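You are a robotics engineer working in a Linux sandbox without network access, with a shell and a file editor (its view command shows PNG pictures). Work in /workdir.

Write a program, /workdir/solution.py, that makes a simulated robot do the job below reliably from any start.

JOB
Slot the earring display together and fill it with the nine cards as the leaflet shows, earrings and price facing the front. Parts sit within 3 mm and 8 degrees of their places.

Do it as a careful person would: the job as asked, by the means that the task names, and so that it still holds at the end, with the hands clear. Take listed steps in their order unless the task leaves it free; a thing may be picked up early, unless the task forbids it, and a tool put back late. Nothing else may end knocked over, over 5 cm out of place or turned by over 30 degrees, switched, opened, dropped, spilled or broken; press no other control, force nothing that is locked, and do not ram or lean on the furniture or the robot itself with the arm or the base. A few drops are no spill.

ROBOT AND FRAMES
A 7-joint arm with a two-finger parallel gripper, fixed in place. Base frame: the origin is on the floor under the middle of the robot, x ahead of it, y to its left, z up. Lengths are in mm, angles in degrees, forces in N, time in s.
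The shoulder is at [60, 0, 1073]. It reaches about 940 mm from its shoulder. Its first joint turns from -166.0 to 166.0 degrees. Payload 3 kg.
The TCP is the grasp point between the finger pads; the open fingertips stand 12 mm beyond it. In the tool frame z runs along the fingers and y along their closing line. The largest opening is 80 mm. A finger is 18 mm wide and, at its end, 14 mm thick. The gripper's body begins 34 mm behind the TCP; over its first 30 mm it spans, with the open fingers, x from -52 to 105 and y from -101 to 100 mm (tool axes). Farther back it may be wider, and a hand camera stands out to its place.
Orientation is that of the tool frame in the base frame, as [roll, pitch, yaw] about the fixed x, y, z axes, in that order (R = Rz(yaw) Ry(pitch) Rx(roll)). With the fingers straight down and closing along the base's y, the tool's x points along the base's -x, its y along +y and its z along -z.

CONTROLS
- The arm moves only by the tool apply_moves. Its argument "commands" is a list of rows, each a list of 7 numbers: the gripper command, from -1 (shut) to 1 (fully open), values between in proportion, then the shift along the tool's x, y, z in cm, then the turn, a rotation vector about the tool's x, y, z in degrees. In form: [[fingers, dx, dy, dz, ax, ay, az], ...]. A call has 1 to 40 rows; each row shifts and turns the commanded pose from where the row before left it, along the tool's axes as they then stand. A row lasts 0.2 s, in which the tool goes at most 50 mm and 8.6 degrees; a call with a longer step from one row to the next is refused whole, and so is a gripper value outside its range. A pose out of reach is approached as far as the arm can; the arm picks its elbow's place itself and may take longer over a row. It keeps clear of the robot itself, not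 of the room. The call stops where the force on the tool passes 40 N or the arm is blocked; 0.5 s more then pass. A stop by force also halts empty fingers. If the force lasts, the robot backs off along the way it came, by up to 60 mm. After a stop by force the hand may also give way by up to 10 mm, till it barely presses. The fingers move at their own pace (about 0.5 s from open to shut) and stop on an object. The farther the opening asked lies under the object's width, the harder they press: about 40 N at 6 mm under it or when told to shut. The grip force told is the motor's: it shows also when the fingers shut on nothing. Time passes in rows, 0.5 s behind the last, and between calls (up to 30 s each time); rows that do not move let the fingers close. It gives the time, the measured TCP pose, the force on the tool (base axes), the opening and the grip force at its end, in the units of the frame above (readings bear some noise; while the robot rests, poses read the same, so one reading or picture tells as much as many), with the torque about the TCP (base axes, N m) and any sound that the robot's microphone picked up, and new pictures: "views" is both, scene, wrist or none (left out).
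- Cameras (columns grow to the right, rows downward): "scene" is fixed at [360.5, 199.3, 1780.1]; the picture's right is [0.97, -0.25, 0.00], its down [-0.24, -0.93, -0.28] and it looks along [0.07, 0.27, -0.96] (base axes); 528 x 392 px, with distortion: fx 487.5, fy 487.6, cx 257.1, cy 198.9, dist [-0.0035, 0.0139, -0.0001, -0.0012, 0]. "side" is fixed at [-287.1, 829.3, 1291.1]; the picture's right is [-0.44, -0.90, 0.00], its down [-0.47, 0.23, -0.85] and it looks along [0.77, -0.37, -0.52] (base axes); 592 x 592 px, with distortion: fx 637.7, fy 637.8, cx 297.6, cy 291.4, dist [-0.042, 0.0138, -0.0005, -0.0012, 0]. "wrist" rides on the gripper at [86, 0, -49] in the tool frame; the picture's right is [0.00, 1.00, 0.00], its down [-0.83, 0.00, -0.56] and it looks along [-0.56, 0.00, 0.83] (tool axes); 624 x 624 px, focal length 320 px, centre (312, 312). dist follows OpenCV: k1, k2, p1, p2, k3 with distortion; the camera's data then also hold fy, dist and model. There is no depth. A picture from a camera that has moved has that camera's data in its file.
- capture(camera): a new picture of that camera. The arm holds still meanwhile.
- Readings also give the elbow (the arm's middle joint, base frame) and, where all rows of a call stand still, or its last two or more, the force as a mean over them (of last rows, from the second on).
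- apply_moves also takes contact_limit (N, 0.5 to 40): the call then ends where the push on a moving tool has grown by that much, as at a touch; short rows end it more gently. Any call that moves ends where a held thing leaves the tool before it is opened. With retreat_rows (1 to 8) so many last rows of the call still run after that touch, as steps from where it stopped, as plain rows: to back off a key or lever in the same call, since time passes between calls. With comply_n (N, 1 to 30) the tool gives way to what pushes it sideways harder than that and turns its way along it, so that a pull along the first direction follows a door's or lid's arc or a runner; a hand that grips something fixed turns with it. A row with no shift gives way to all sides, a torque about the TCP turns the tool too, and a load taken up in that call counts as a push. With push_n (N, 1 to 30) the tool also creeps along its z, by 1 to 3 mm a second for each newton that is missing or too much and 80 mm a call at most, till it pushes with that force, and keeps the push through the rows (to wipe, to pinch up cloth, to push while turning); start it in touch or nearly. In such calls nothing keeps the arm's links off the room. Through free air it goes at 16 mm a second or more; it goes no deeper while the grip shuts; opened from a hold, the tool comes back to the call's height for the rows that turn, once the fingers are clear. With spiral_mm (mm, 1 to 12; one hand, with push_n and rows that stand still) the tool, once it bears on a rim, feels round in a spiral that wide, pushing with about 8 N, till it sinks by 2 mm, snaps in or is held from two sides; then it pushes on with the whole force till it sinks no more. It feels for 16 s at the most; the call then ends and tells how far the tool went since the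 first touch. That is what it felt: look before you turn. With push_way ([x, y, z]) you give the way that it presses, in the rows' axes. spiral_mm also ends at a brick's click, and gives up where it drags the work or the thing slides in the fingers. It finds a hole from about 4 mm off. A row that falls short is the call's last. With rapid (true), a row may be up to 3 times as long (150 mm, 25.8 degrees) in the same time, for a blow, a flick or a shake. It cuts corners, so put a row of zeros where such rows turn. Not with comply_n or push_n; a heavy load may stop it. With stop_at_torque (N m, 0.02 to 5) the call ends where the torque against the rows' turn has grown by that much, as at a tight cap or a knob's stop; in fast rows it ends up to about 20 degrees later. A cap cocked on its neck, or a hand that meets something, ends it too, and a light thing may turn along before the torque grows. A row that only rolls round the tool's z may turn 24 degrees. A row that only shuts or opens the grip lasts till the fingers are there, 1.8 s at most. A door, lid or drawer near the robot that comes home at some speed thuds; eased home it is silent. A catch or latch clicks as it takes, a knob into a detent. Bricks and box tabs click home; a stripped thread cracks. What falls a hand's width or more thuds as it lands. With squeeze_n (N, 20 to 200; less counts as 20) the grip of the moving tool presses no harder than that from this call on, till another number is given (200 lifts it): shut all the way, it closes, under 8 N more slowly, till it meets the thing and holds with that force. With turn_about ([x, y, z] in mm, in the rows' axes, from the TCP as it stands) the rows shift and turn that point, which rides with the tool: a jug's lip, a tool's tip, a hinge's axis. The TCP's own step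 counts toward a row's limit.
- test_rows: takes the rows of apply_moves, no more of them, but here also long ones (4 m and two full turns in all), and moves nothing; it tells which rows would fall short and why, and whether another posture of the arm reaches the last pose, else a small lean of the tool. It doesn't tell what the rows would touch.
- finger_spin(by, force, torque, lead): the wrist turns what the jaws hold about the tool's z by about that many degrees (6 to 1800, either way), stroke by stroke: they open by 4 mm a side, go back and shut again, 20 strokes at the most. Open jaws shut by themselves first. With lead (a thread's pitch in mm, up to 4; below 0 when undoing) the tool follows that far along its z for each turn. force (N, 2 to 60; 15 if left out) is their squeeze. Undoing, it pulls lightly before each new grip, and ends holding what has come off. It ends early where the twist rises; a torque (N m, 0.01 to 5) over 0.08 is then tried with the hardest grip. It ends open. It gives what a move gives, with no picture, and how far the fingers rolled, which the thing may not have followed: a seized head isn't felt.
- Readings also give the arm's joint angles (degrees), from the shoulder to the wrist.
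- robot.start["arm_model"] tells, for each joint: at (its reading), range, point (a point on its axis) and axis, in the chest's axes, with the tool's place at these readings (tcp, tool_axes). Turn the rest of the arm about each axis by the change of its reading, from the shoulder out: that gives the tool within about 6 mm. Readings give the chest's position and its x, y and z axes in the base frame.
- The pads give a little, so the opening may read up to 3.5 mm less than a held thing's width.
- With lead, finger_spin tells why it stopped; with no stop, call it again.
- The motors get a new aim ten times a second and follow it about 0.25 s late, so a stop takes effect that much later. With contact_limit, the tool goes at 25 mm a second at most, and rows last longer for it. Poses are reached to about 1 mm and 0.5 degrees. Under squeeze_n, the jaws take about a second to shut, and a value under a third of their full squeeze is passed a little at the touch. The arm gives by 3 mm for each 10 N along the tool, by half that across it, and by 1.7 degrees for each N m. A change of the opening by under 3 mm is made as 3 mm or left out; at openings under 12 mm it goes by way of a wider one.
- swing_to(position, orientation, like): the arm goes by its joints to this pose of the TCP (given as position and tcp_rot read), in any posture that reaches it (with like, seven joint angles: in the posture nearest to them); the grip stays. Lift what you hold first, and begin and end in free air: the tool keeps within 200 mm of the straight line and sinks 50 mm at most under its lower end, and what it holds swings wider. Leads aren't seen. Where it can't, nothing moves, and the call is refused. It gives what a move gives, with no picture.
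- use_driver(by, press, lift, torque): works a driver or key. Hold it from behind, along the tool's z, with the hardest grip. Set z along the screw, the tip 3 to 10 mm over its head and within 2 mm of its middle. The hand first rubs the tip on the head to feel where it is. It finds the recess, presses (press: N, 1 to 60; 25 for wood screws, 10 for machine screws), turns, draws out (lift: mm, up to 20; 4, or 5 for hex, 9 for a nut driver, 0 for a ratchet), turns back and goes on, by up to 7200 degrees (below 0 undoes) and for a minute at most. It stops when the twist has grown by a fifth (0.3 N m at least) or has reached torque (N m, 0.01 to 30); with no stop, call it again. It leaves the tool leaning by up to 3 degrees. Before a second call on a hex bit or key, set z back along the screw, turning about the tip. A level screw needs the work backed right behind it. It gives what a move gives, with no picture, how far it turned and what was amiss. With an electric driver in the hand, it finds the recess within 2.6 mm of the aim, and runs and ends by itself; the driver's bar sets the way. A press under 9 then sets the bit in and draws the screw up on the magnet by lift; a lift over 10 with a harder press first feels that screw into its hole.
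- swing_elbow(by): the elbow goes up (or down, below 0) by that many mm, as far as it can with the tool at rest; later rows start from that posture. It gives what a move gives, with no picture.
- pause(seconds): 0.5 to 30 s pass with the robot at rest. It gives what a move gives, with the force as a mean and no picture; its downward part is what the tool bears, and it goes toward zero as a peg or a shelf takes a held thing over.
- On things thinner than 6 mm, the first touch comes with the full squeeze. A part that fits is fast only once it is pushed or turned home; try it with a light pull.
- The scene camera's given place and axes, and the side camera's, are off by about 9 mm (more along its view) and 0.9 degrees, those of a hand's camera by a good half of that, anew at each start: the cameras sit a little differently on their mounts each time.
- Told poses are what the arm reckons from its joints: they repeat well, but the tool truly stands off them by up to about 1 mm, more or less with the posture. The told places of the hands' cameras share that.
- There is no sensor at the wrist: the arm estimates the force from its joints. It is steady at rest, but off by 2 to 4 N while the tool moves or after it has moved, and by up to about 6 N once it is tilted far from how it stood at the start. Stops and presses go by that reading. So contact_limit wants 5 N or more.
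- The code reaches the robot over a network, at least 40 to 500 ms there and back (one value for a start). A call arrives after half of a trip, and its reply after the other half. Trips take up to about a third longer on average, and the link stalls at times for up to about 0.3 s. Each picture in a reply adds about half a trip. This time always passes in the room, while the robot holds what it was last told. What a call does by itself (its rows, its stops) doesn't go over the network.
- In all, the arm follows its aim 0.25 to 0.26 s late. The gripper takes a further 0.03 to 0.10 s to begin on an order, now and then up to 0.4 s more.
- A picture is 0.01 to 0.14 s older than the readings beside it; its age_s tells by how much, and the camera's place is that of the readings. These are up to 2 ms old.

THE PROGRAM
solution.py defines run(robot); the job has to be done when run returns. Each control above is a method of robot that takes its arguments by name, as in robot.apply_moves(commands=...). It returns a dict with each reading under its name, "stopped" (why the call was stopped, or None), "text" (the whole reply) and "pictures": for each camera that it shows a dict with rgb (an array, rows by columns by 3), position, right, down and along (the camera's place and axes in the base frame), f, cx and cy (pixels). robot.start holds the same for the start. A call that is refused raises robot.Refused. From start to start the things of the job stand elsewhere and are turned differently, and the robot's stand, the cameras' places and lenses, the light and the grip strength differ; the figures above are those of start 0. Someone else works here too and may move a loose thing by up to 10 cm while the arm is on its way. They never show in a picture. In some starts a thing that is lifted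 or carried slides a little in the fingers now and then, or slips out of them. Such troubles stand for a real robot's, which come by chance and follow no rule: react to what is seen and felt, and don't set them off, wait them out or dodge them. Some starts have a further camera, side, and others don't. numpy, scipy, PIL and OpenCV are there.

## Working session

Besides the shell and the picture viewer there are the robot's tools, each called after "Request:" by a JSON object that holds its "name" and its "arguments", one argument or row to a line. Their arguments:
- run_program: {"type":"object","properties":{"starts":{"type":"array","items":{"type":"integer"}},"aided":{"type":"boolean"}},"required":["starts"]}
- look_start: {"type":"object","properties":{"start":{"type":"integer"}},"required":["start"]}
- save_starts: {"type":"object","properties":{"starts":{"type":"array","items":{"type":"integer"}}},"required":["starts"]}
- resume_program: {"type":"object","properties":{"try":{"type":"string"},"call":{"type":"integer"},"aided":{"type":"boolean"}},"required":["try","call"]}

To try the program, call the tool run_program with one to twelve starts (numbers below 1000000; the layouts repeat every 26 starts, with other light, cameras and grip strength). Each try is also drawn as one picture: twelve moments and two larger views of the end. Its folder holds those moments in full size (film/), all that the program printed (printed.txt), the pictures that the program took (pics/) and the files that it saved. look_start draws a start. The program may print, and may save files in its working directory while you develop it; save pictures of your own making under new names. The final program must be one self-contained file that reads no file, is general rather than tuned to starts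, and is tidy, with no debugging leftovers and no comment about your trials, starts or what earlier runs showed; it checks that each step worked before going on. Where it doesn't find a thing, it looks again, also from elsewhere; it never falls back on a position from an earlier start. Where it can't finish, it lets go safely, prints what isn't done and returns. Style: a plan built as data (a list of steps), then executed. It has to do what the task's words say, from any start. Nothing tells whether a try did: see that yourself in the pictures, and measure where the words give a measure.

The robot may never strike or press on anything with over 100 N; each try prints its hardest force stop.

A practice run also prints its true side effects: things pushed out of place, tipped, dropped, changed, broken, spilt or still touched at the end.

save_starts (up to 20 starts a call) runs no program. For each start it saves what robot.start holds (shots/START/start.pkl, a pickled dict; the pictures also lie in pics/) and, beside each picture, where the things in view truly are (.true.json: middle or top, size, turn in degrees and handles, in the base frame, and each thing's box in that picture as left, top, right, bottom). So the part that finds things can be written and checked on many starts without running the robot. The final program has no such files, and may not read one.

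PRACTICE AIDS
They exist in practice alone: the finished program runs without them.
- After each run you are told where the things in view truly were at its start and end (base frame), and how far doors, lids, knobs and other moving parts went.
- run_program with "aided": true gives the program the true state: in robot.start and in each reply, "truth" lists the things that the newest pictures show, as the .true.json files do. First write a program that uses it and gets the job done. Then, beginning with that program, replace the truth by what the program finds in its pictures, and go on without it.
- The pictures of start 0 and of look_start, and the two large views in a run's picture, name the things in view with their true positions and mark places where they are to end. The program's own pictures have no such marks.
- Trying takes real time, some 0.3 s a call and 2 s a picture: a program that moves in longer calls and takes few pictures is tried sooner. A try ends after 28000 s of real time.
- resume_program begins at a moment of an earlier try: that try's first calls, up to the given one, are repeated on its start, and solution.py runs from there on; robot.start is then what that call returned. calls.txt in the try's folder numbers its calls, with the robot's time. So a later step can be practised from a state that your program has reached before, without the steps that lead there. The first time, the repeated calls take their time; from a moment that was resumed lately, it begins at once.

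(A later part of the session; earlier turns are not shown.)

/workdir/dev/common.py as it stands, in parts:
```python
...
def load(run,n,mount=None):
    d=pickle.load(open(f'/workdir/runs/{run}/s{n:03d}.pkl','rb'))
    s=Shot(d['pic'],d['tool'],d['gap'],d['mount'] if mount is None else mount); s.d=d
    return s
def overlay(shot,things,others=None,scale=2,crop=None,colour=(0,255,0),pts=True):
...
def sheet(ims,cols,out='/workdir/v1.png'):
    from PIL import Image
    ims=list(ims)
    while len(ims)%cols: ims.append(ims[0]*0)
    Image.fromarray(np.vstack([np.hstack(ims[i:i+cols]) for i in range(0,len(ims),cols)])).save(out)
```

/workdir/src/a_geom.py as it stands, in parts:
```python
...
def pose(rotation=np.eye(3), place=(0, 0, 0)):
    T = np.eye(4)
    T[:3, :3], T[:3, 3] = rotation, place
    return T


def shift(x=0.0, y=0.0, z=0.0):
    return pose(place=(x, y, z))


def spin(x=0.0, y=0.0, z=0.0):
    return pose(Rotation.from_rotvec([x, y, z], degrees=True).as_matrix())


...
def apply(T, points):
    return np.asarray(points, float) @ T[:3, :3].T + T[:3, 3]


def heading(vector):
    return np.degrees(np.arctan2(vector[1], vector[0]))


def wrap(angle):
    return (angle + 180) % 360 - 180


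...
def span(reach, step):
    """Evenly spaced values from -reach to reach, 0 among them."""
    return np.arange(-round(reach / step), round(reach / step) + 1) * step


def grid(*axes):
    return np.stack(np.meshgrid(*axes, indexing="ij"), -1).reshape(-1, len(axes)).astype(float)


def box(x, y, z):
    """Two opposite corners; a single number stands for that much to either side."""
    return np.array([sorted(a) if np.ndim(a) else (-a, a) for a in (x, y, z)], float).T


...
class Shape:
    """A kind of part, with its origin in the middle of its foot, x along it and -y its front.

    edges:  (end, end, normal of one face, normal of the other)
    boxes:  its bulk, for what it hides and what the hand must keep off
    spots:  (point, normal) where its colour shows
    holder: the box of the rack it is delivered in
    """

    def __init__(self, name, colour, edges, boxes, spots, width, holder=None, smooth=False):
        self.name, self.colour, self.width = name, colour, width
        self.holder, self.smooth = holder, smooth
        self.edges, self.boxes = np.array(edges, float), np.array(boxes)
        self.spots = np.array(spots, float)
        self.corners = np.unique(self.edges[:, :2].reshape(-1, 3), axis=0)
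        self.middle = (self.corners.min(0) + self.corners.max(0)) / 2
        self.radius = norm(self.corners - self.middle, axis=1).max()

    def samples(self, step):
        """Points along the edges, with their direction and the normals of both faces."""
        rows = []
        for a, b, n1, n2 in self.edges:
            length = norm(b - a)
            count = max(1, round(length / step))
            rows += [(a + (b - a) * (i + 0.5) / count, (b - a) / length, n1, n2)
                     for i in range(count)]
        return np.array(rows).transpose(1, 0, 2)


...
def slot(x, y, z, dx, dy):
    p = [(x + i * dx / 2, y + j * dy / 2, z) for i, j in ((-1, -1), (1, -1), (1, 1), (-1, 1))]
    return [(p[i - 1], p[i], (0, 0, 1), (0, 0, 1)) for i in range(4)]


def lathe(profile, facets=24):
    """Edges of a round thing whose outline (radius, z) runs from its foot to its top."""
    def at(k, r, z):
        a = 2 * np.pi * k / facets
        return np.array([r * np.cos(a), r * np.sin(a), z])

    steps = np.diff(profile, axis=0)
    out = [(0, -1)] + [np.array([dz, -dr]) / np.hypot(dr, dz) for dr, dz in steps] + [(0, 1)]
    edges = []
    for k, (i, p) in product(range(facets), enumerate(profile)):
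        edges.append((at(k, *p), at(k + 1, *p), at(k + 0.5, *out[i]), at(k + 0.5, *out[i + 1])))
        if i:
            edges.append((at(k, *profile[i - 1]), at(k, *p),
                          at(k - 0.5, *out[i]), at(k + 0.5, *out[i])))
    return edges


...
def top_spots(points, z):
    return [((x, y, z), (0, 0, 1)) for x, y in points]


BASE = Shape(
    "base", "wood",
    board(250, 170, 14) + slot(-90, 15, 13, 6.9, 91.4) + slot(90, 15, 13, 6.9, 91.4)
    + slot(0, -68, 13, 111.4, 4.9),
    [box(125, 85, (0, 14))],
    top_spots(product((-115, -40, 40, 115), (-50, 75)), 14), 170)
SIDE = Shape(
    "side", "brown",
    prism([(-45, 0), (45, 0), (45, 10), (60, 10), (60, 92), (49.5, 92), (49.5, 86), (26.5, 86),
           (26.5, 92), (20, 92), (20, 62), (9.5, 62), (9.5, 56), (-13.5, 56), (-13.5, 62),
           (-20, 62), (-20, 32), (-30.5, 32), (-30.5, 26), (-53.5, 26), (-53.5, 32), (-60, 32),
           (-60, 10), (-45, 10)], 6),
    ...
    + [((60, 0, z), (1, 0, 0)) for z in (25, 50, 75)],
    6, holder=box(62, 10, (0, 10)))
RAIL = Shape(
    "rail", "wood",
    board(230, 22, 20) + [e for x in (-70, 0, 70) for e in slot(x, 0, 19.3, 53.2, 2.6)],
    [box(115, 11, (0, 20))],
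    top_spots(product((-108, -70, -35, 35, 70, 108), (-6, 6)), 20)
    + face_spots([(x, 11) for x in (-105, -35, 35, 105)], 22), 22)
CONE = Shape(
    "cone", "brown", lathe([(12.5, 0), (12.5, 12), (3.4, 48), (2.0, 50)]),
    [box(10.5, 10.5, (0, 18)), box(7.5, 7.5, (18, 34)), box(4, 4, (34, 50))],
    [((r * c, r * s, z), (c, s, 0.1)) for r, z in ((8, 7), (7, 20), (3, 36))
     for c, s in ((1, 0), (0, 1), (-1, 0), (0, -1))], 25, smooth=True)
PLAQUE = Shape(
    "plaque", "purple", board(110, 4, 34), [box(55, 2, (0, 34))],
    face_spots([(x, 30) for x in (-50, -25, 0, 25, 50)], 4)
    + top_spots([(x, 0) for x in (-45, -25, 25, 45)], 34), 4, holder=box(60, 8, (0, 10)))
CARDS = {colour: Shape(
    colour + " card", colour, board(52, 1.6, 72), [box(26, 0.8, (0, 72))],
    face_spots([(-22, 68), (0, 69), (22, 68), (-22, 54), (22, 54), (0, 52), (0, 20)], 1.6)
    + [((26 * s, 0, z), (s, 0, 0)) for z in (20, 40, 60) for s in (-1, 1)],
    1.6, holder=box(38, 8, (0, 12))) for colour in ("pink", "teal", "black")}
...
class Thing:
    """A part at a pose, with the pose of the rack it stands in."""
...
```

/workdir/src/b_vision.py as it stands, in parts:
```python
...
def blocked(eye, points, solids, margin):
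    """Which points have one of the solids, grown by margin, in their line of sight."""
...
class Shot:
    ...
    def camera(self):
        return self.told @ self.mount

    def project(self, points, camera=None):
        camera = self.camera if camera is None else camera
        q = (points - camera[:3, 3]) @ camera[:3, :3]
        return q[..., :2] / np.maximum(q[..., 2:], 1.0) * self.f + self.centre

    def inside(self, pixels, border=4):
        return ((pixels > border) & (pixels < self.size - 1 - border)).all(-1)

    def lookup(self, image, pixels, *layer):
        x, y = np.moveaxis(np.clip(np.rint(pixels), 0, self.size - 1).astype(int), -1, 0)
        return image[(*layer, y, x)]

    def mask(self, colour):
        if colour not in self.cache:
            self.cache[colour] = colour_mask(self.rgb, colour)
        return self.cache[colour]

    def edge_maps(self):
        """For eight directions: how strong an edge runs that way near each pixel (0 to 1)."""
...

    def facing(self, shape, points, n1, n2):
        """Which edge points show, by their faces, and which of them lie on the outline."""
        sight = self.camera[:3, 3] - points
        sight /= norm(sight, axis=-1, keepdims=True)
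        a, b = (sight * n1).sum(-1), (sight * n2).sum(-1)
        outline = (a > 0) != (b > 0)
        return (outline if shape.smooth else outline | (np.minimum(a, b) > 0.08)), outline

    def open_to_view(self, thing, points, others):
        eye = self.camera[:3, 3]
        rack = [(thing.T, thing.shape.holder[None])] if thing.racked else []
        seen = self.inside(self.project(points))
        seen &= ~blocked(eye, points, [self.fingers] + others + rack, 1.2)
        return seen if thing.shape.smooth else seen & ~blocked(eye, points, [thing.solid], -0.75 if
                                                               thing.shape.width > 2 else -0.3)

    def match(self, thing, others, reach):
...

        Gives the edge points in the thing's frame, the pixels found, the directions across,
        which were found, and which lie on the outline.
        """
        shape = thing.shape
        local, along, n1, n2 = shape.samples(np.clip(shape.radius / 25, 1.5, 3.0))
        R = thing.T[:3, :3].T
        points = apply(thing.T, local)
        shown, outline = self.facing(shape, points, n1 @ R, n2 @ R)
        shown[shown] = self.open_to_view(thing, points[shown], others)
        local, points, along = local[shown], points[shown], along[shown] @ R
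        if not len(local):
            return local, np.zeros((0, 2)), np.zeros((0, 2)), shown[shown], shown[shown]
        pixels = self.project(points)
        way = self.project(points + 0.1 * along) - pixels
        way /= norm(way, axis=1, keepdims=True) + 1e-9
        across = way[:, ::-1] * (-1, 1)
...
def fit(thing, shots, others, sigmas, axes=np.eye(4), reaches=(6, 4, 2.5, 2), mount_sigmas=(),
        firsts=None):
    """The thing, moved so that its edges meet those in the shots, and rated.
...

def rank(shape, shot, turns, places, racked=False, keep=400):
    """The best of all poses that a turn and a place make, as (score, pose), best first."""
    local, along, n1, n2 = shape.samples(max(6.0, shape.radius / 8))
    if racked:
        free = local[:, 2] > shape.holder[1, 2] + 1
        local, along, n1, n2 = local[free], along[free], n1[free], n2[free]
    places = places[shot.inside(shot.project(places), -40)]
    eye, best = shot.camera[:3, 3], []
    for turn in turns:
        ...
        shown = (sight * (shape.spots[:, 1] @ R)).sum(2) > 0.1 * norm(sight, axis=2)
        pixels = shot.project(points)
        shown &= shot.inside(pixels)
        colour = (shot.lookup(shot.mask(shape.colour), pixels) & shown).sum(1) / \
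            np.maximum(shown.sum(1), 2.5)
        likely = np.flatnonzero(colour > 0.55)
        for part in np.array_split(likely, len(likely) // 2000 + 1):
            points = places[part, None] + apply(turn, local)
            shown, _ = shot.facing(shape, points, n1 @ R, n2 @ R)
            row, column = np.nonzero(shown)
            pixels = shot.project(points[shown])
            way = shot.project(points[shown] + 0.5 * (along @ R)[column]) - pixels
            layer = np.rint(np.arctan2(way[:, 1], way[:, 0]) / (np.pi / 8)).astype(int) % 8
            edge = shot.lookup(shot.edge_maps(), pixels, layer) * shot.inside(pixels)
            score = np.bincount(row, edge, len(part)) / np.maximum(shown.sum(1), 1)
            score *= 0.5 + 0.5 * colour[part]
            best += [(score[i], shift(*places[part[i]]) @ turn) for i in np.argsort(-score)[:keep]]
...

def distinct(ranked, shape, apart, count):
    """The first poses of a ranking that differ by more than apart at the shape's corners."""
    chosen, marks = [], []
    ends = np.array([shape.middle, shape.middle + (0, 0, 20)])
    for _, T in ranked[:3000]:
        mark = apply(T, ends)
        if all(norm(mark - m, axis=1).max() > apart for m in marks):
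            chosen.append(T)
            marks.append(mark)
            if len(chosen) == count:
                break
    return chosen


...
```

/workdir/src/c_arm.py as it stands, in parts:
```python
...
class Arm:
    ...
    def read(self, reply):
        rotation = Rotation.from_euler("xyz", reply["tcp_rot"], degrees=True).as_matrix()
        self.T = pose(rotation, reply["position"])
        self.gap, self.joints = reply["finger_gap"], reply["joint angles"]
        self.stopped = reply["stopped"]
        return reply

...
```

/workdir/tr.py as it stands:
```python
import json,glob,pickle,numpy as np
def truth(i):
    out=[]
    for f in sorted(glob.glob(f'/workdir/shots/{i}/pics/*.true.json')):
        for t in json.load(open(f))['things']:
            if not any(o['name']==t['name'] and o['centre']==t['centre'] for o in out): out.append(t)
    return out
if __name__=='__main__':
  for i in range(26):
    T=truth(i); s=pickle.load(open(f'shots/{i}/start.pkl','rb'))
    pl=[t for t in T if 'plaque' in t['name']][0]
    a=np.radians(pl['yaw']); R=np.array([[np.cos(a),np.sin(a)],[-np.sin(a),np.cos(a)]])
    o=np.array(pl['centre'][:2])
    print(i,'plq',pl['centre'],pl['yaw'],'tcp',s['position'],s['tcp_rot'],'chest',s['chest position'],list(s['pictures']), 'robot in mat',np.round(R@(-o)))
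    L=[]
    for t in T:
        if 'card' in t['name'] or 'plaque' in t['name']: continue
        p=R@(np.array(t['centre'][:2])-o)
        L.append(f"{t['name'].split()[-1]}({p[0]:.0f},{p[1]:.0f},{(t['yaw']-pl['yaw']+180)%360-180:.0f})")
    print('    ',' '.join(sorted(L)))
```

```bash
cd /workdir && cat >> dev/common.py <<'E'
def recal(run):
    f=f'/workdir/runs/{run}/cal2.pkl'
    if os.path.exists(f): return pickle.load(open(f,'rb'))
    D,_=pickle.load(open(f'/workdir/runs/{run}/cal.pkl','rb'))
    shots=[load(run,n,np.eye(4)) for n in range(1,7)]
    D=shift(*D[:3,3])@spin(z=heading(D[:3,0]))
    firsts=[]
    for s in shots:
        ranked=rank(BASE,s,[spin(z=heading(D[:3,0])+a) for a in span(1.5,1.5)],apply(D,grid(span(21,3),span(21,3),span(21,3))))
        fits=[fit(Thing(BASE,T),[s],[],(10,10,10,1.5,1.5,3),reaches=(8,6,4,2.5,2)) for T in distinct(ranked,BASE,4,3)]
        firsts.append(max(fits,key=lambda t:t.quality))
    base=fit(Thing(BASE,D),shots,[],(10,10,10,1,1,3),reaches=(2.5,3,2,2),mount_sigmas=(5,5,5,.6,.6,.6),firsts=firsts)
    pickle.dump((base.T,shots[0].mount),open(f,'wb'))
    return base.T,shots[0].mount
E
cat > dev/c2.py <<'E'
exec(open('/workdir/dev/common.py').read())
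PEG=Shape('peg','wood',lathe([(3,0),(3,10),(2,12)],12),[box(2,2,(0,12))],top_spots([(0,0)],12),6,smooth=True)
ims=[]
for st in (13,17,18,22,23,25):
    run=f'007_start{st}'; D,m=recal(run)
    shots=[load(run,n,m) for n in range(2,7)]
    o=[]
    for x in (-102,102):
        p=fit(Thing(PEG,D@shift(x,-67.5,14)),shots,[],(3,3,.3,.01,.01,.01),axes=D,reaches=(4,3,2,2))
        o+=list((inv(D)@p.T)[:3,3])+[p.quality]
    print(st,np.array(o))
    if st==18:
        for s in shots[:4]: ims.append(overlay(s,[p],[],8,(p.middle,30)))
sheet(ims,4)
E
python3 dev/c2.py
```

```text
13 [-101.91  -66.06   13.72    0.91  101.93  -65.87   13.66    0.85]
17 [-101.69  -65.93   13.98    0.78  101.82  -65.78   13.93    0.77]
18 [-101.87  -65.95   13.79    0.83  101.89  -65.93   13.75    0.85]
22 [-101.75  -65.93   13.91    0.87  101.78  -65.94   13.61    0.86]
23 [-101.83  -65.88   13.85    0.83  101.92  -65.84   13.75    0.29]
25 [-101.97  -65.96   13.79    0.9   101.88  -65.88   13.68    0.84]
```

View /workdir/v1.png

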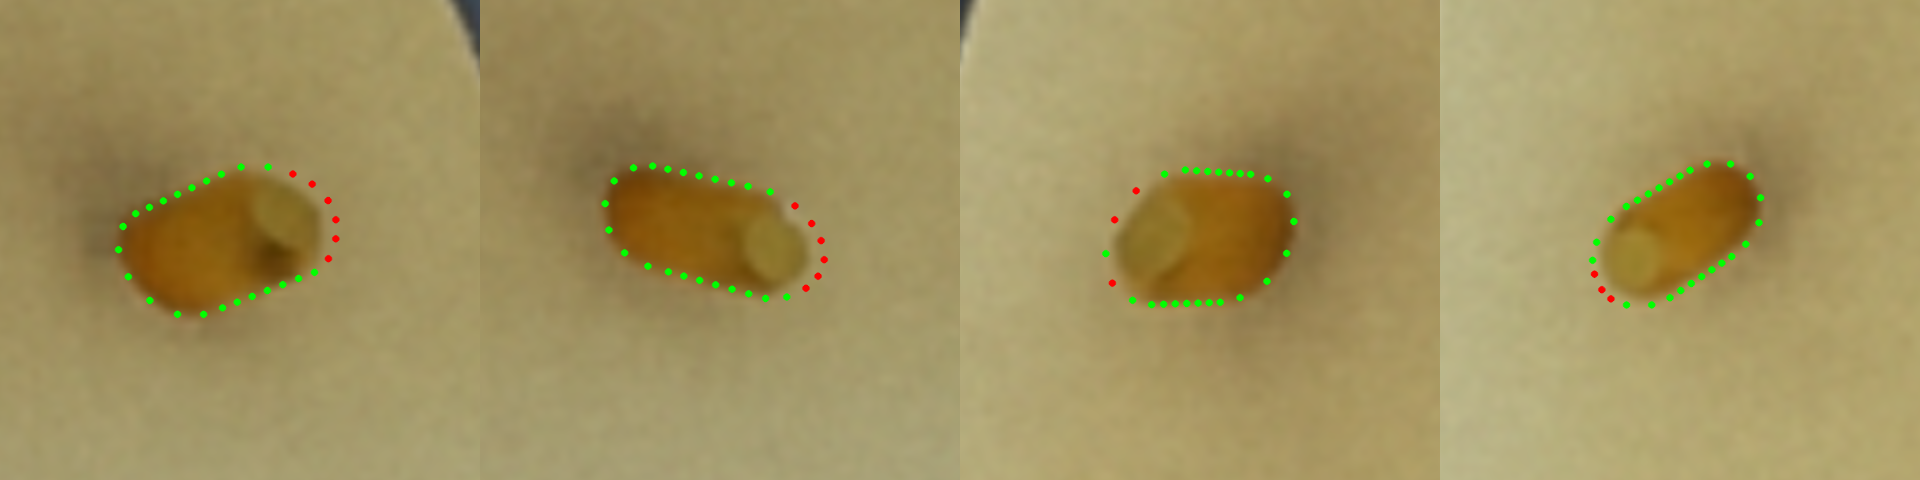

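```bash
cd /workdir && python3 - <<'E'
p='/workdir/src/a_geom.py'
s=open(p).read()
s=s.replace('''    holder: the box of the rack it is delivered in
    """

    def __init__(self, name, colour, edges, boxes, spots, width, holder=None, smooth=False):
        self.name, self.colour, self.width = name, colour, width
        self.holder, self.smooth = holder, smooth
''','''    holder: the box of the rack it is delivered in
    """

    def __init__(self, name, colour, edges, boxes, spots, width, holder=None, convex=True):
        self.name, self.colour, self.width = name, colour, width
        self.holder, self.convex = holder, convex
''')
s=s.replace('''def lathe(profile, facets=24):''','''def lathe(profile, facets, axis=(0, 0)):''')
s=s.replace('''        edges.append((at(k, *p), at(k + 1, *p), at(k + 0.5, *out[i]), at(k + 0.5, *out[i + 1])))
        if i:
            edges.append((at(k, *profile[i - 1]), at(k, *p),
                          at(k - 0.5, *out[i]), at(k + 0.5, *out[i])))
    return edges''','''        edges.append((at(k, *p), at(k + 1, *p), at(k + 0.5, *out[i]), at(k + 0.5, *out[i + 1])))
        if i:
            edges.append((at(k, *profile[i - 1]), at(k, *p),
                          at(k - 0.5, *out[i]), at(k + 0.5, *out[i])))
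    return [(a + (*axis, 0), b + (*axis, 0), n1, n2) for a, b, n1, n2 in edges]''')
s=s.replace('''    + slot(0, -68, 13, 111.4, 4.9),''','''    + slot(0, -68, 13, 111.4, 4.9)
    + [e for x in (-102, 102) for e in lathe([(3, 14), (3, 23.5)], 12, (x, -66))],''')
s=s.replace("    6, holder=box(62, 10, (0, 10)))","    6, holder=box(62, 10, (0, 10)), convex=False)")
s=s.replace("(2.0, 50)]),","(2.0, 50)], 24),").replace(", 25, smooth=True)",", 25)")
open(p,'w').write(s)
p='/workdir/src/b_vision.py'
s=open(p).read()
s=s.replace('''    def facing(self, shape, points, n1, n2):''','''    def facing(self, points, n1, n2):''')
s=s.replace('''        outline = (a > 0) != (b > 0)
        return (outline if shape.smooth else outline | (np.minimum(a, b) > 0.08)), outline''','''        outline, bend = (a > 0) != (b > 0), (n1 * n2).sum(-1)
        return outline | (np.minimum(a, b) > 0.08) & ((bend < 0.4) | (bend > 0.9999)), outline''')
s=s.replace('''        return seen if thing.shape.smooth else seen & ~blocked(eye, points, [thing.solid], -0.75 if
                                                               thing.shape.width > 2 else -0.3)''','''        return seen if thing.shape.convex else seen & ~blocked(eye, points, [thing.solid], -0.75)''')
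s=s.replace("self.facing(shape, ","self.facing(").replace("shot.facing(shape, ","shot.facing(")
open(p,'w').write(s)
E
python3 - <<'E'
import sys; sys.path.insert(0,'/workdir')
from tr import truth
for t in truth(0): print(t['name'],t['size'],t['foot_top_z'],t['tilt'])
E
cat > dev/c3.py <<'E'
exec(open('/workdir/dev/common.py').read())
def search(shape,shot,turns,places,racked,others,count,sig):
    t0=time.time()
    r=rank(shape,shot,turns,places,racked)
    c=distinct(r,shape,10,count); t1=time.time()
    fits=[fit(Thing(shape,T,racked),[shot],others,sig,axes=D,reaches=(4,2.5,2)) for T in c]
    print(' ',shape.name,'%.1f %.1f'%(t1-t0,time.time()-t1),' '.join('(%.0f,%.0f,%.0f|%.0f) %.2f'%(*(inv(D)@f.T)[:3,3],heading((inv(D)@f.T)[:3,0]),f.quality) for f in fits))
    return fits
ims=[]
for st in map(int,sys.argv[1:]):
    run=f'007_start{st}'; D,m=recal(run); print(st)
    R=pose(D[:3,:3])
    s=load(run,8,m); G=lambda z:apply(D,grid(span(450,2.5),span(150,2.5),[z]))
    a=search(SIDE,s,[R@spin(z=a) for a in (0,180)],G(2),True,[],4,(3,3,.5,.5,.5,2))
    b=search(RAIL,s,[R@spin(z=a) for a in span(15,1.5)],G(0),False,[],6,(3,3,.3,.3,.3,2))
    ims.append(overlay(s,a[:2]+b[:3],scale=1))
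    s=load(run,11,m); c=[]
    for k in CARDS.values(): c+=search(k,s,[R@spin(x=3)],G(2),True,[],5,(3,3,.5,1.5,.5,1))[:3]
    c+=search(PLAQUE,s,[R],G(2),True,[],2,(3,3,.5,1.5,.5,1))[:1]
    ims.append(overlay(s,c,scale=1))
sheet(ims,2)
E
python3 dev/c3.py 18 25
```

```text
stepped side [6.0, 120.0, 92.0] [759.0, 851.0] 0
stepped side [6.0, 120.0, 92.0] [759.0, 851.0] 0
slotted rail [230.0, 22.0, 20.0] [759.0, 779.0] 0
pink display card [52.0, 5.0, 72.0] [759.0, 831.0] 3
teal display card [52.0, 5.0, 72.0] [759.0, 831.0] 3
black display card [52.0, 5.0, 72.0] [759.0, 831.0] 3
slotted rail [230.0, 22.0, 20.0] [759.0, 779.0] 0
teal display card [52.0, 5.0, 72.0] [759.0, 831.0] 3
black display card [52.0, 5.0, 72.0] [759.0, 831.0] 3
pink display card [52.0, 5.0, 72.0] [759.0, 831.0] 3
slotted rail [230.0, 22.0, 20.0] [759.0, 779.0] 0
black display card [52.0, 5.0, 72.0] [759.0, 831.0] 3
pink display card [52.0, 5.0, 72.0] [759.0, 831.0] 3
teal display card [52.0, 5.0, 72.0] [759.0, 831.0] 3
price plaque [110.0, 4.0, 34.0] [759.0, 793.0] 0
ring cone [25.0, 25.0, 50.0] [759.0, 809.0] 0
18
  side 0.3 0.1 (-275,49,1|0) 0.88 (-275,93,2|-0) 0.64 (-273,56,2|-3) 0.35 (-228,145,2|-179) 0.20
  rail 3.3 0.1 (-272,-45,0|-1) 0.99 (-272,-90,0|1) 1.00 (-272,-0,0|0) 0.98 (-255,-46,0|-1) 0.74 (-288,-45,0|-1) 0.80 (-255,-90,0|1) 0.85
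  pink card 0.1 0.0 (200,44,2|0) 0.78 (200,-5,2|0) 0.67 (200,93,2|-1) 0.96 (202,36,2|-0) 0.55 (202,80,2|-0) 0.46
  teal card 0.1 0.0 (275,-5,2|0) 0.99 (275,94,2|-0) 0.87 (275,44,2|0) 0.95 (297,43,2|-0) 0.45 (252,42,2|1) 0.44
  black card 0.1 0.0 (349,43,2|1) 0.91 (350,93,2|1) 0.94 (349,-7,2|1) 0.88 (106,-87,2|-1) 0.76 (117,-85,2|0) 0.40
  plaque 0.0 0.0 (276,-56,2|-0) 0.84 (286,-56,2|-0) 0.58
25
  side 0.3 0.1 (-275,47,1|0) 0.93 (-275,91,1|-1) 0.70 (-230,138,2|-180) 0.26 (-233,128,2|179) 0.28
  rail 3.9 0.1 (-272,-2,-0|0) 0.98 (-272,-47,-0|-1) 0.99 (-298,-101,-0|-7) 1.00 (-281,-2,0|0) 0.82 (-283,-47,0|-1) 0.84 (-253,-2,0|-0) 0.80
  pink card 0.1 0.0 (199,45,2|-0) 1.00 (199,-4,2|-0) 1.00 (200,95,2|-0) 0.98 (330,106,2|1) 0.33 (204,82,2|-1) 0.39
  teal card 0.1 0.0 (275,96,2|0) 0.92 (275,45,2|0) 0.99 (275,-4,2|-0) 1.00 (271,81,2|0) 0.38 (251,-3,2|-1) 0.63
  black card 0.1 0.0 (350,94,2|1) 0.87 (349,45,2|0) 0.95 (349,-5,2|0) 0.72 (327,44,2|-1) 0.48 (328,-4,2|-2) 0.63
  plaque 0.0 0.0 (274,-53,2|-2) 0.63 (268,-51,2|0) 0.07
```

View /workdir/v1.png

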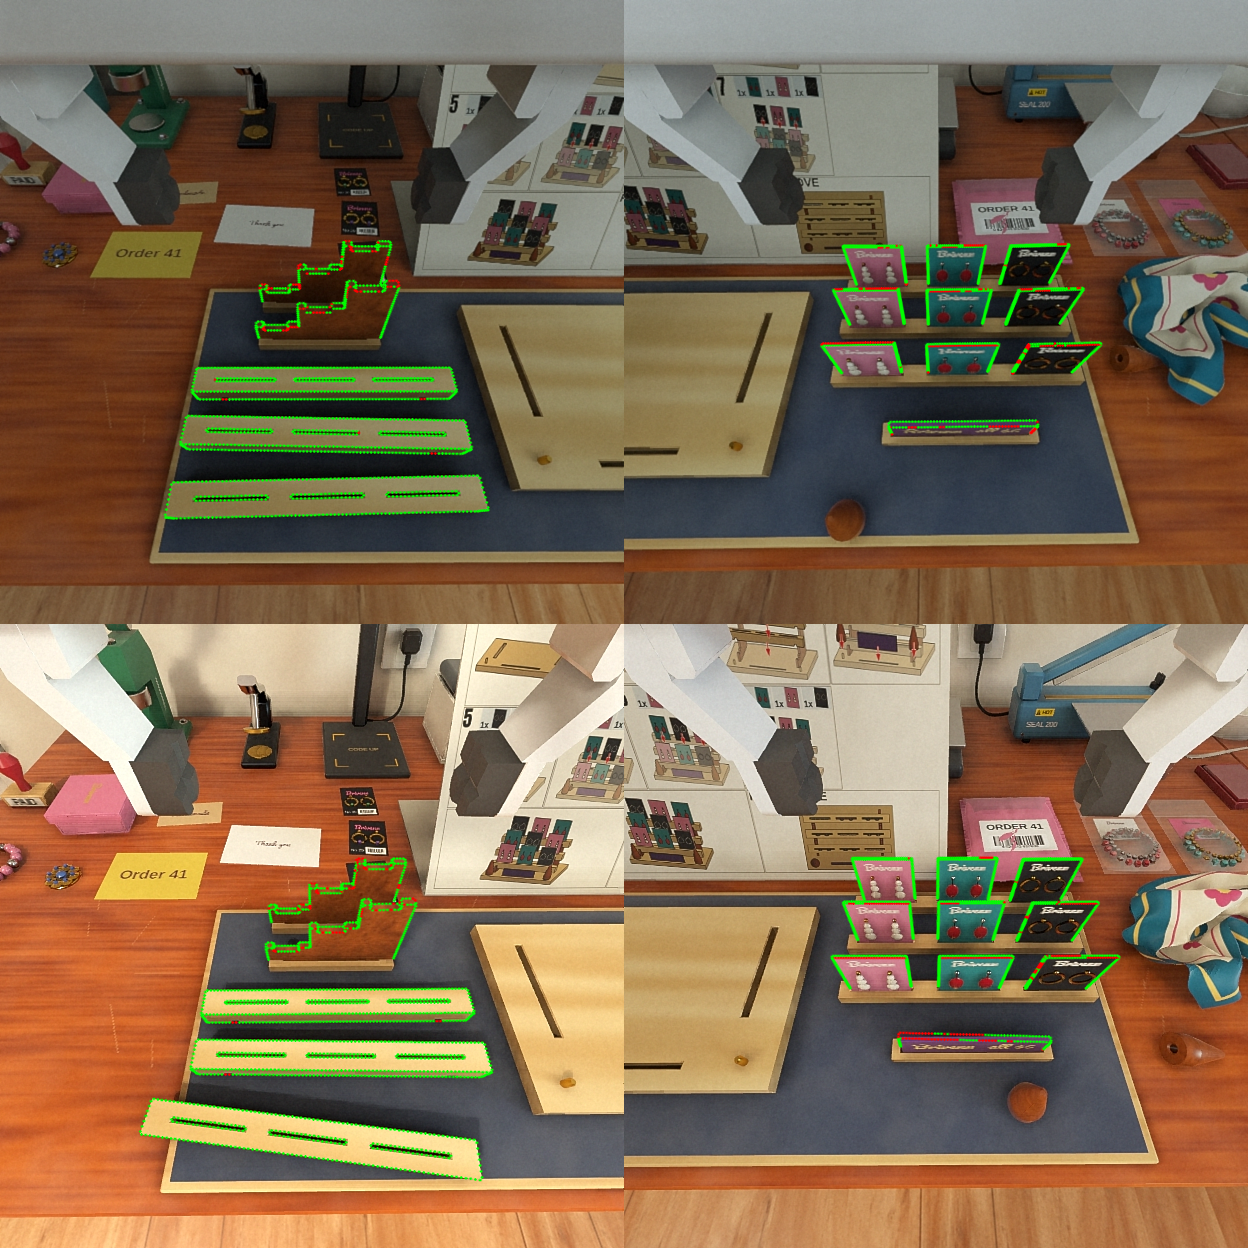

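```bash
cd /workdir && cat > dev/c4.py <<'E'
exec(open('/workdir/dev/common.py').read())
ims=[]
for n in (11,12):
  row=[];row2=[]
  for st in (13,17,18,22,23,25):
    run=f'007_start{st}'; D,m=recal(run)
    s=load(run,n,m)
    c={13:(410,-100,10),17:(450,-20,0),18:(452,11,0),22:(415,111,10),23:(455,17,0),25:(445,-55,0)}[st]
    row.append(overlay(s,[],scale=3,crop=(apply(D,c),52)))
    img=cv2.GaussianBlur(s.rgb.astype(np.float32),(0,0),1.0)
    br=s.mask('brown')
    L=np.log(img[...,0]+img[...,1]+10)
    L8=np.clip((L-3)*75,0,255).astype(np.uint8)
    w=cv2.GaussianBlur(br.astype(np.float32),(0,0),25)
    bg=cv2.GaussianBlur(L*br,(0,0),25)/np.maximum(w,1e-3)
    v=np.where(br,np.clip(128+(L-bg)*300,0,255),255).astype(np.uint8)
    s.rgb=np.dstack([v,v,np.where(br,v,128).astype(np.uint8)])
    row2.append(overlay(s,[],scale=3,crop=(apply(D,c),52)))
  ims+=row+row2
sheet(ims,6)
E
python3 dev/c4.py
```

```text
(no output)
```

View /workdir/v1.png

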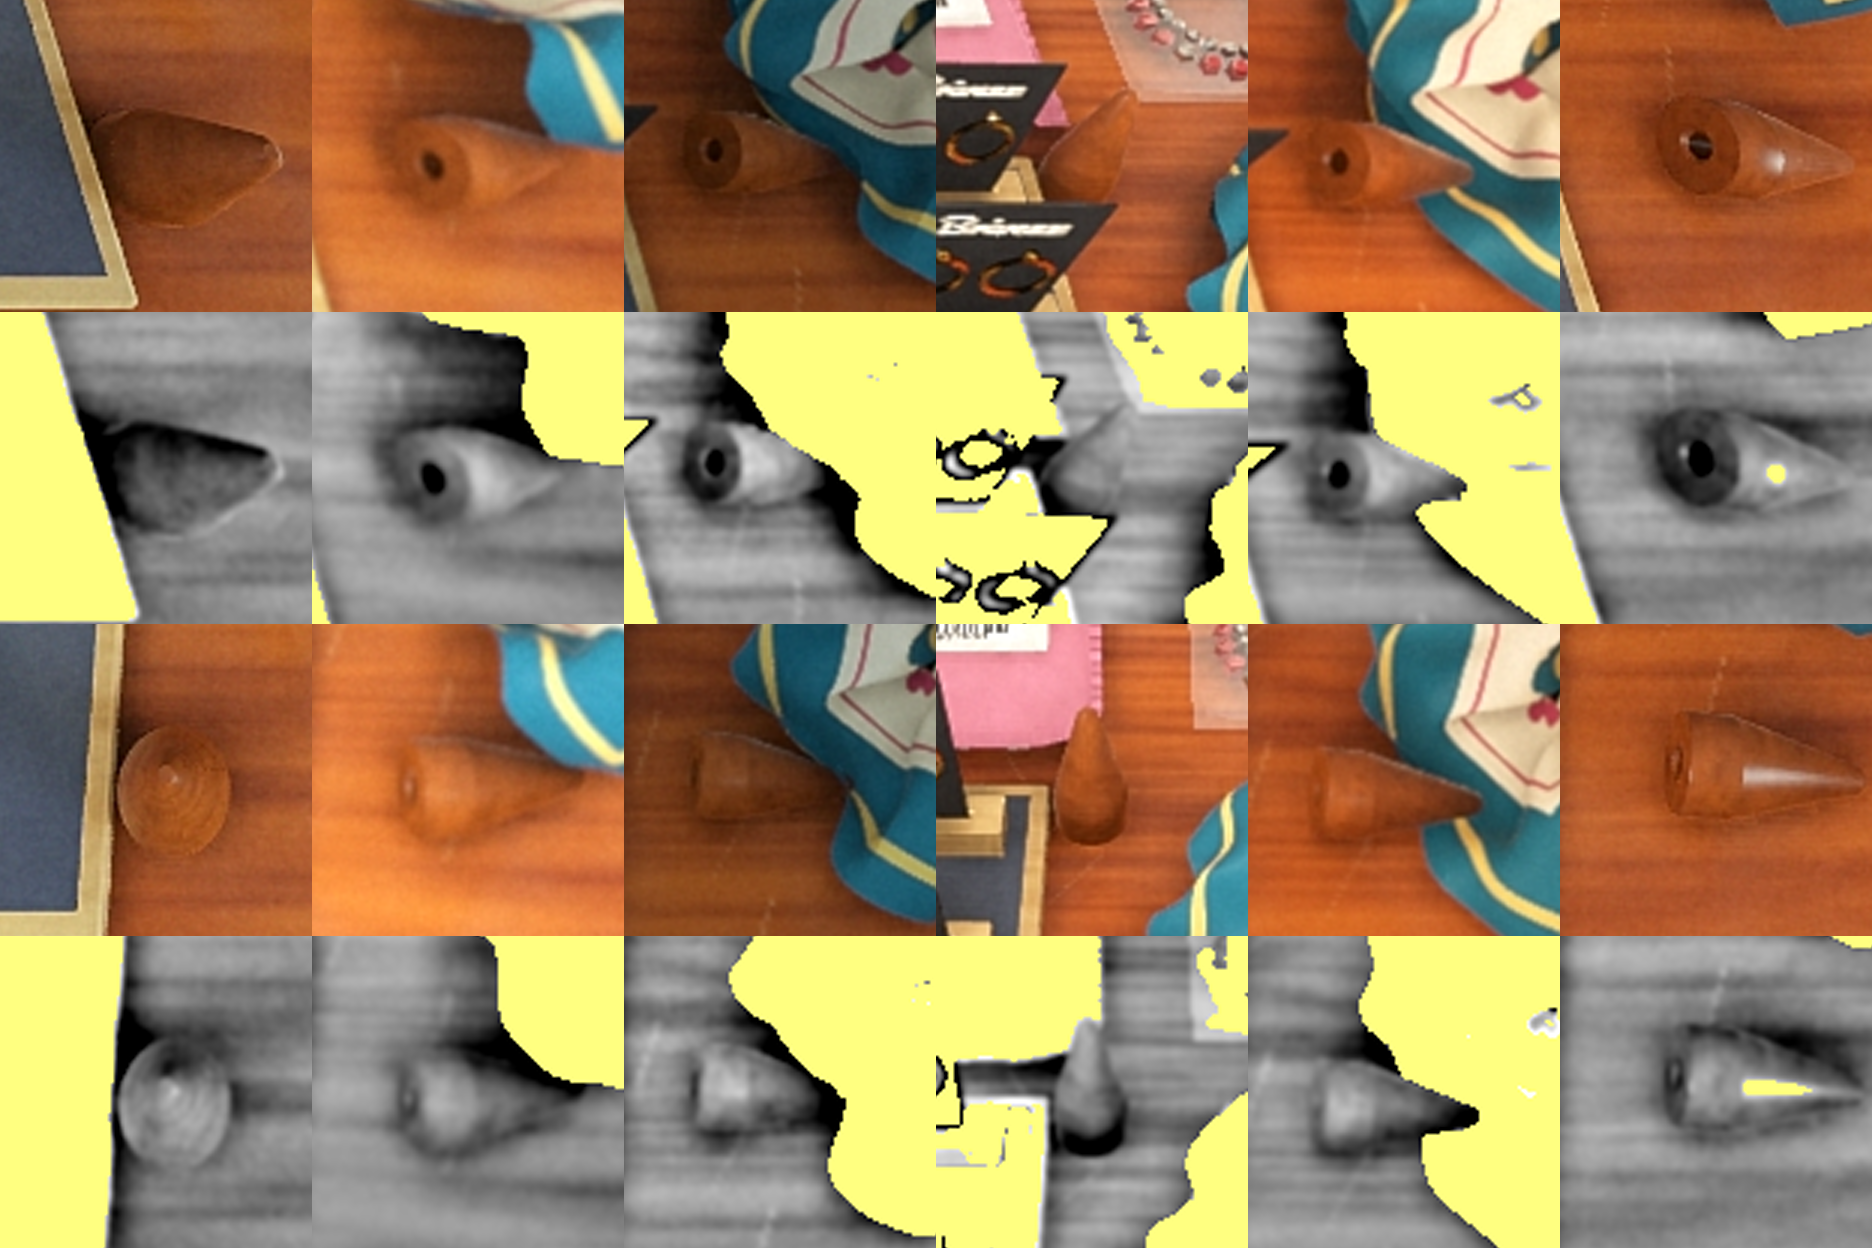

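```bash
cd /workdir && cat > dev/c4.py <<'E'
exec(open('/workdir/dev/common.py').read())
ims=[]
for n in (11,12):
  row=[];row2=[]
  for st in (13,17,18,22,23,25):
    run=f'007_start{st}'; D,m=recal(run)
    s=load(run,n,m)
    c={13:(410,-100,10),17:(450,-20,0),18:(452,11,0),22:(415,111,10),23:(455,17,0),25:(445,-55,0)}[st]
    img=cv2.GaussianBlur(s.rgb.astype(np.float32),(0,0),1.5)
    br=s.mask('brown')
    h,sat,v=cv2.split(cv2.cvtColor(img/255,cv2.COLOR_RGB2HSV))
    for L,k,r in ((wrap(h),25,row),(sat,900,row2)):
        w=cv2.GaussianBlur(br.astype(np.float32),(0,0),30)
        bg=cv2.GaussianBlur(L*br,(0,0),30)/np.maximum(w,1e-3)
        v=np.where(br,np.clip(128+(L-bg)*k,0,255),255).astype(np.uint8)
        s.rgb=np.dstack([v,v,np.where(br,v,128).astype(np.uint8)])
        r.append(overlay(s,[],scale=2,crop=(apply(D,c),78)))
  ims+=row+row2
sheet(ims,6)
E
python3 dev/c4.py
```

```text
(no output)
```

View /workdir/v1.png

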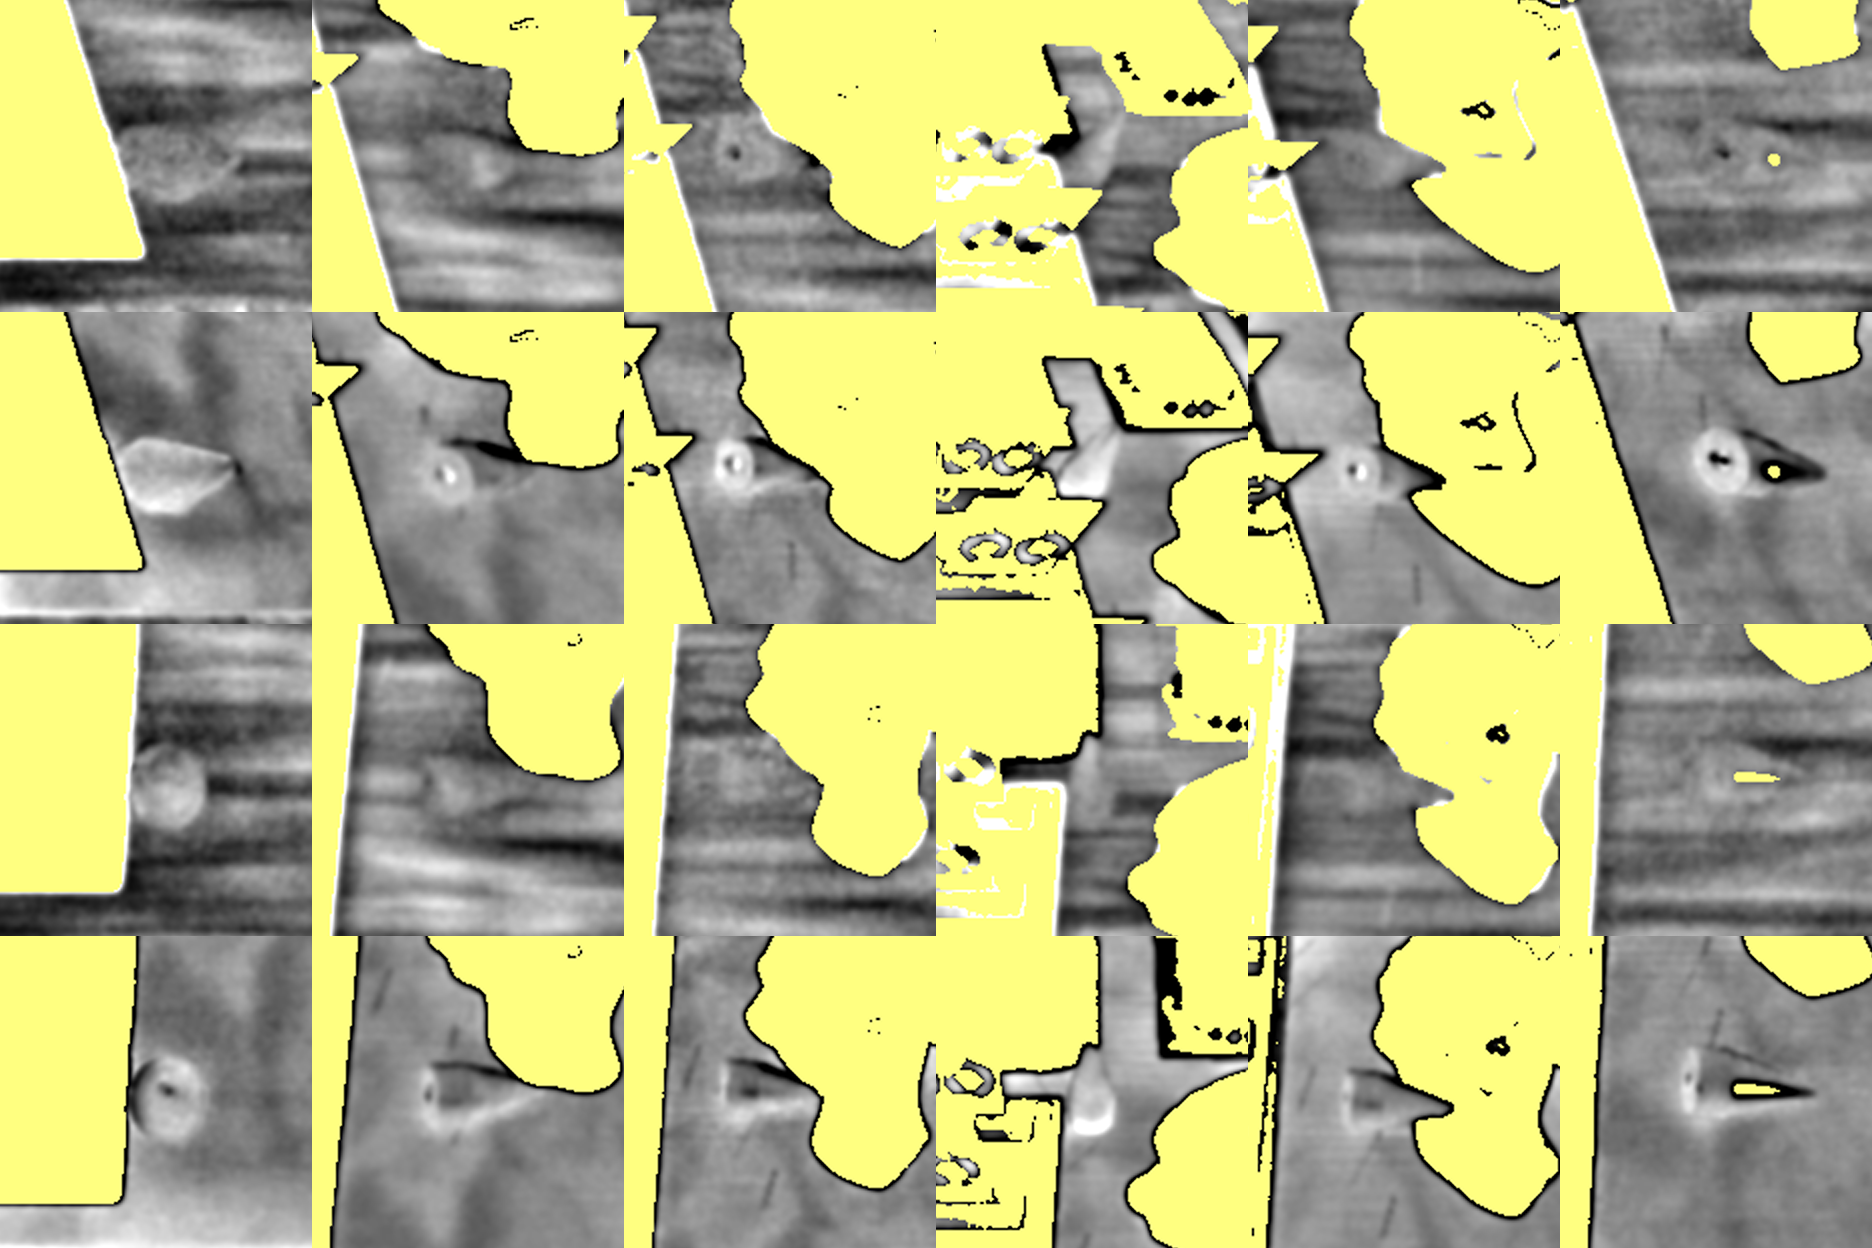

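```bash
cd /workdir && python3 - <<'E'
p='/workdir/src/b_vision.py'
s=open(p).read()
old=s[s.index('def rank(shape'):s.index('def distinct(')]
new='''def rank(shape, shots, turns, places, racked=False, keep=400):
    """The best of all poses that a turn and a place make, as (score, pose), best first."""
    samples = shape.samples(max(6.0, shape.radius / 8))
    local, along, n1, n2 = samples[:, samples[0, :, 2] > shape.holder[1, 2] + 1] if racked \\
        else samples

    def colour_share(shot, turn, places):
        points = places[:, None] + apply(turn, shape.spots[:, 0])
        sight, pixels = shot.camera[:3, 3] - points, shot.project(points)
        shown = (sight * apply(turn, shape.spots[:, 1])).sum(2) > 0.1 * norm(sight, axis=2)
        shown &= shot.inside(pixels)
        return (shot.lookup(shot.mask(shape.colour), pixels) & shown).sum(1) / \\
            np.maximum(shown.sum(1), 2.5)

    def edge_share(shot, turn, places):
        points = places[:, None] + apply(turn, local)
        shown, _ = shot.facing(points, apply(turn, n1), apply(turn, n2))
        row, column = np.nonzero(shown)
        pixels = shot.project(points[shown])
        way = shot.project(points[shown] + 0.5 * apply(turn, along)[column]) - pixels
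        layer = np.rint(np.arctan2(way[:, 1], way[:, 0]) / (np.pi / 8)).astype(int) % 8
        edge = shot.lookup(shot.edge_maps(), pixels, layer) * shot.inside(pixels)
        return np.bincount(row, edge, len(places)) / np.maximum(shown.sum(1), 1)

    places = places[np.any([s.inside(s.project(places), -40) for s in shots], 0)]
    best = []
    for turn in turns:
        colour = np.array([colour_share(shot, turn, places) for shot in shots])
        likely = np.flatnonzero(colour.mean(0) > 0.55)
        for part in np.array_split(likely, len(likely) // 1000 + 1):
            score = np.mean([edge_share(shot, turn, places[part]) * (0.5 + 0.5 * share[part])
                             for shot, share in zip(shots, colour)], 0)
            best += [(score[i], shift(*places[part[i]]) @ turn) for i in np.argsort(-score)[:keep]]
    return sorted(best, key=lambda b: -b[0])


'''
open(p,'w').write(s.replace(old,new))
E
sed -i 's/rank(BASE,s,/rank(BASE,[s],/' dev/common.py
cat > dev/c5.py <<'E'
exec(open('/workdir/dev/common.py').read())
def enhance(s,sig=1.5):
    img=np.log(cv2.GaussianBlur(s.rgb.astype(np.float32),(0,0),sig)+25)
    table=cv2.erode(s.mask('brown').astype(np.uint8),np.ones((9,9)))>0
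    g=np.concatenate([cv2.Sobel(img,cv2.CV_32F,*d)[table]/8 for d in ((1,0),(0,1))])
    for k in range(3):
        C=g.T@g/len(g); W=np.linalg.cholesky(inv(C))
        g=g[norm(g@W,axis=1)<4]
    return (img@W).astype(np.float32)
ims=[]
for n in (11,12):
  row=[];row2=[]
  for st in (13,17,18,22,23,25):
    run=f'007_start{st}'; D,m=recal(run)
    s=load(run,n,m)
    c={13:(410,-100,10),17:(450,-20,0),18:(452,11,0),22:(415,111,10),23:(455,17,0),25:(445,-55,0)}[st]
    for sig,r in ((1.0,row),(1.6,row2)):
        e=enhance(s,sig)
        mag=np.sqrt(sum((cv2.Sobel(e,cv2.CV_32F,*d)/8)**2 for d in ((1,0),(0,1))).sum(2))
        v=np.clip(mag*25,0,255).astype(np.uint8); keep=s.rgb
        s.rgb=np.dstack([v,v,v])
        r.append(overlay(s,[],scale=2,crop=(apply(D,c),78))); s.rgb=keep
  ims+=row+row2
sheet(ims,6)
E
python3 dev/c5.py
```

```text
(no output)
```

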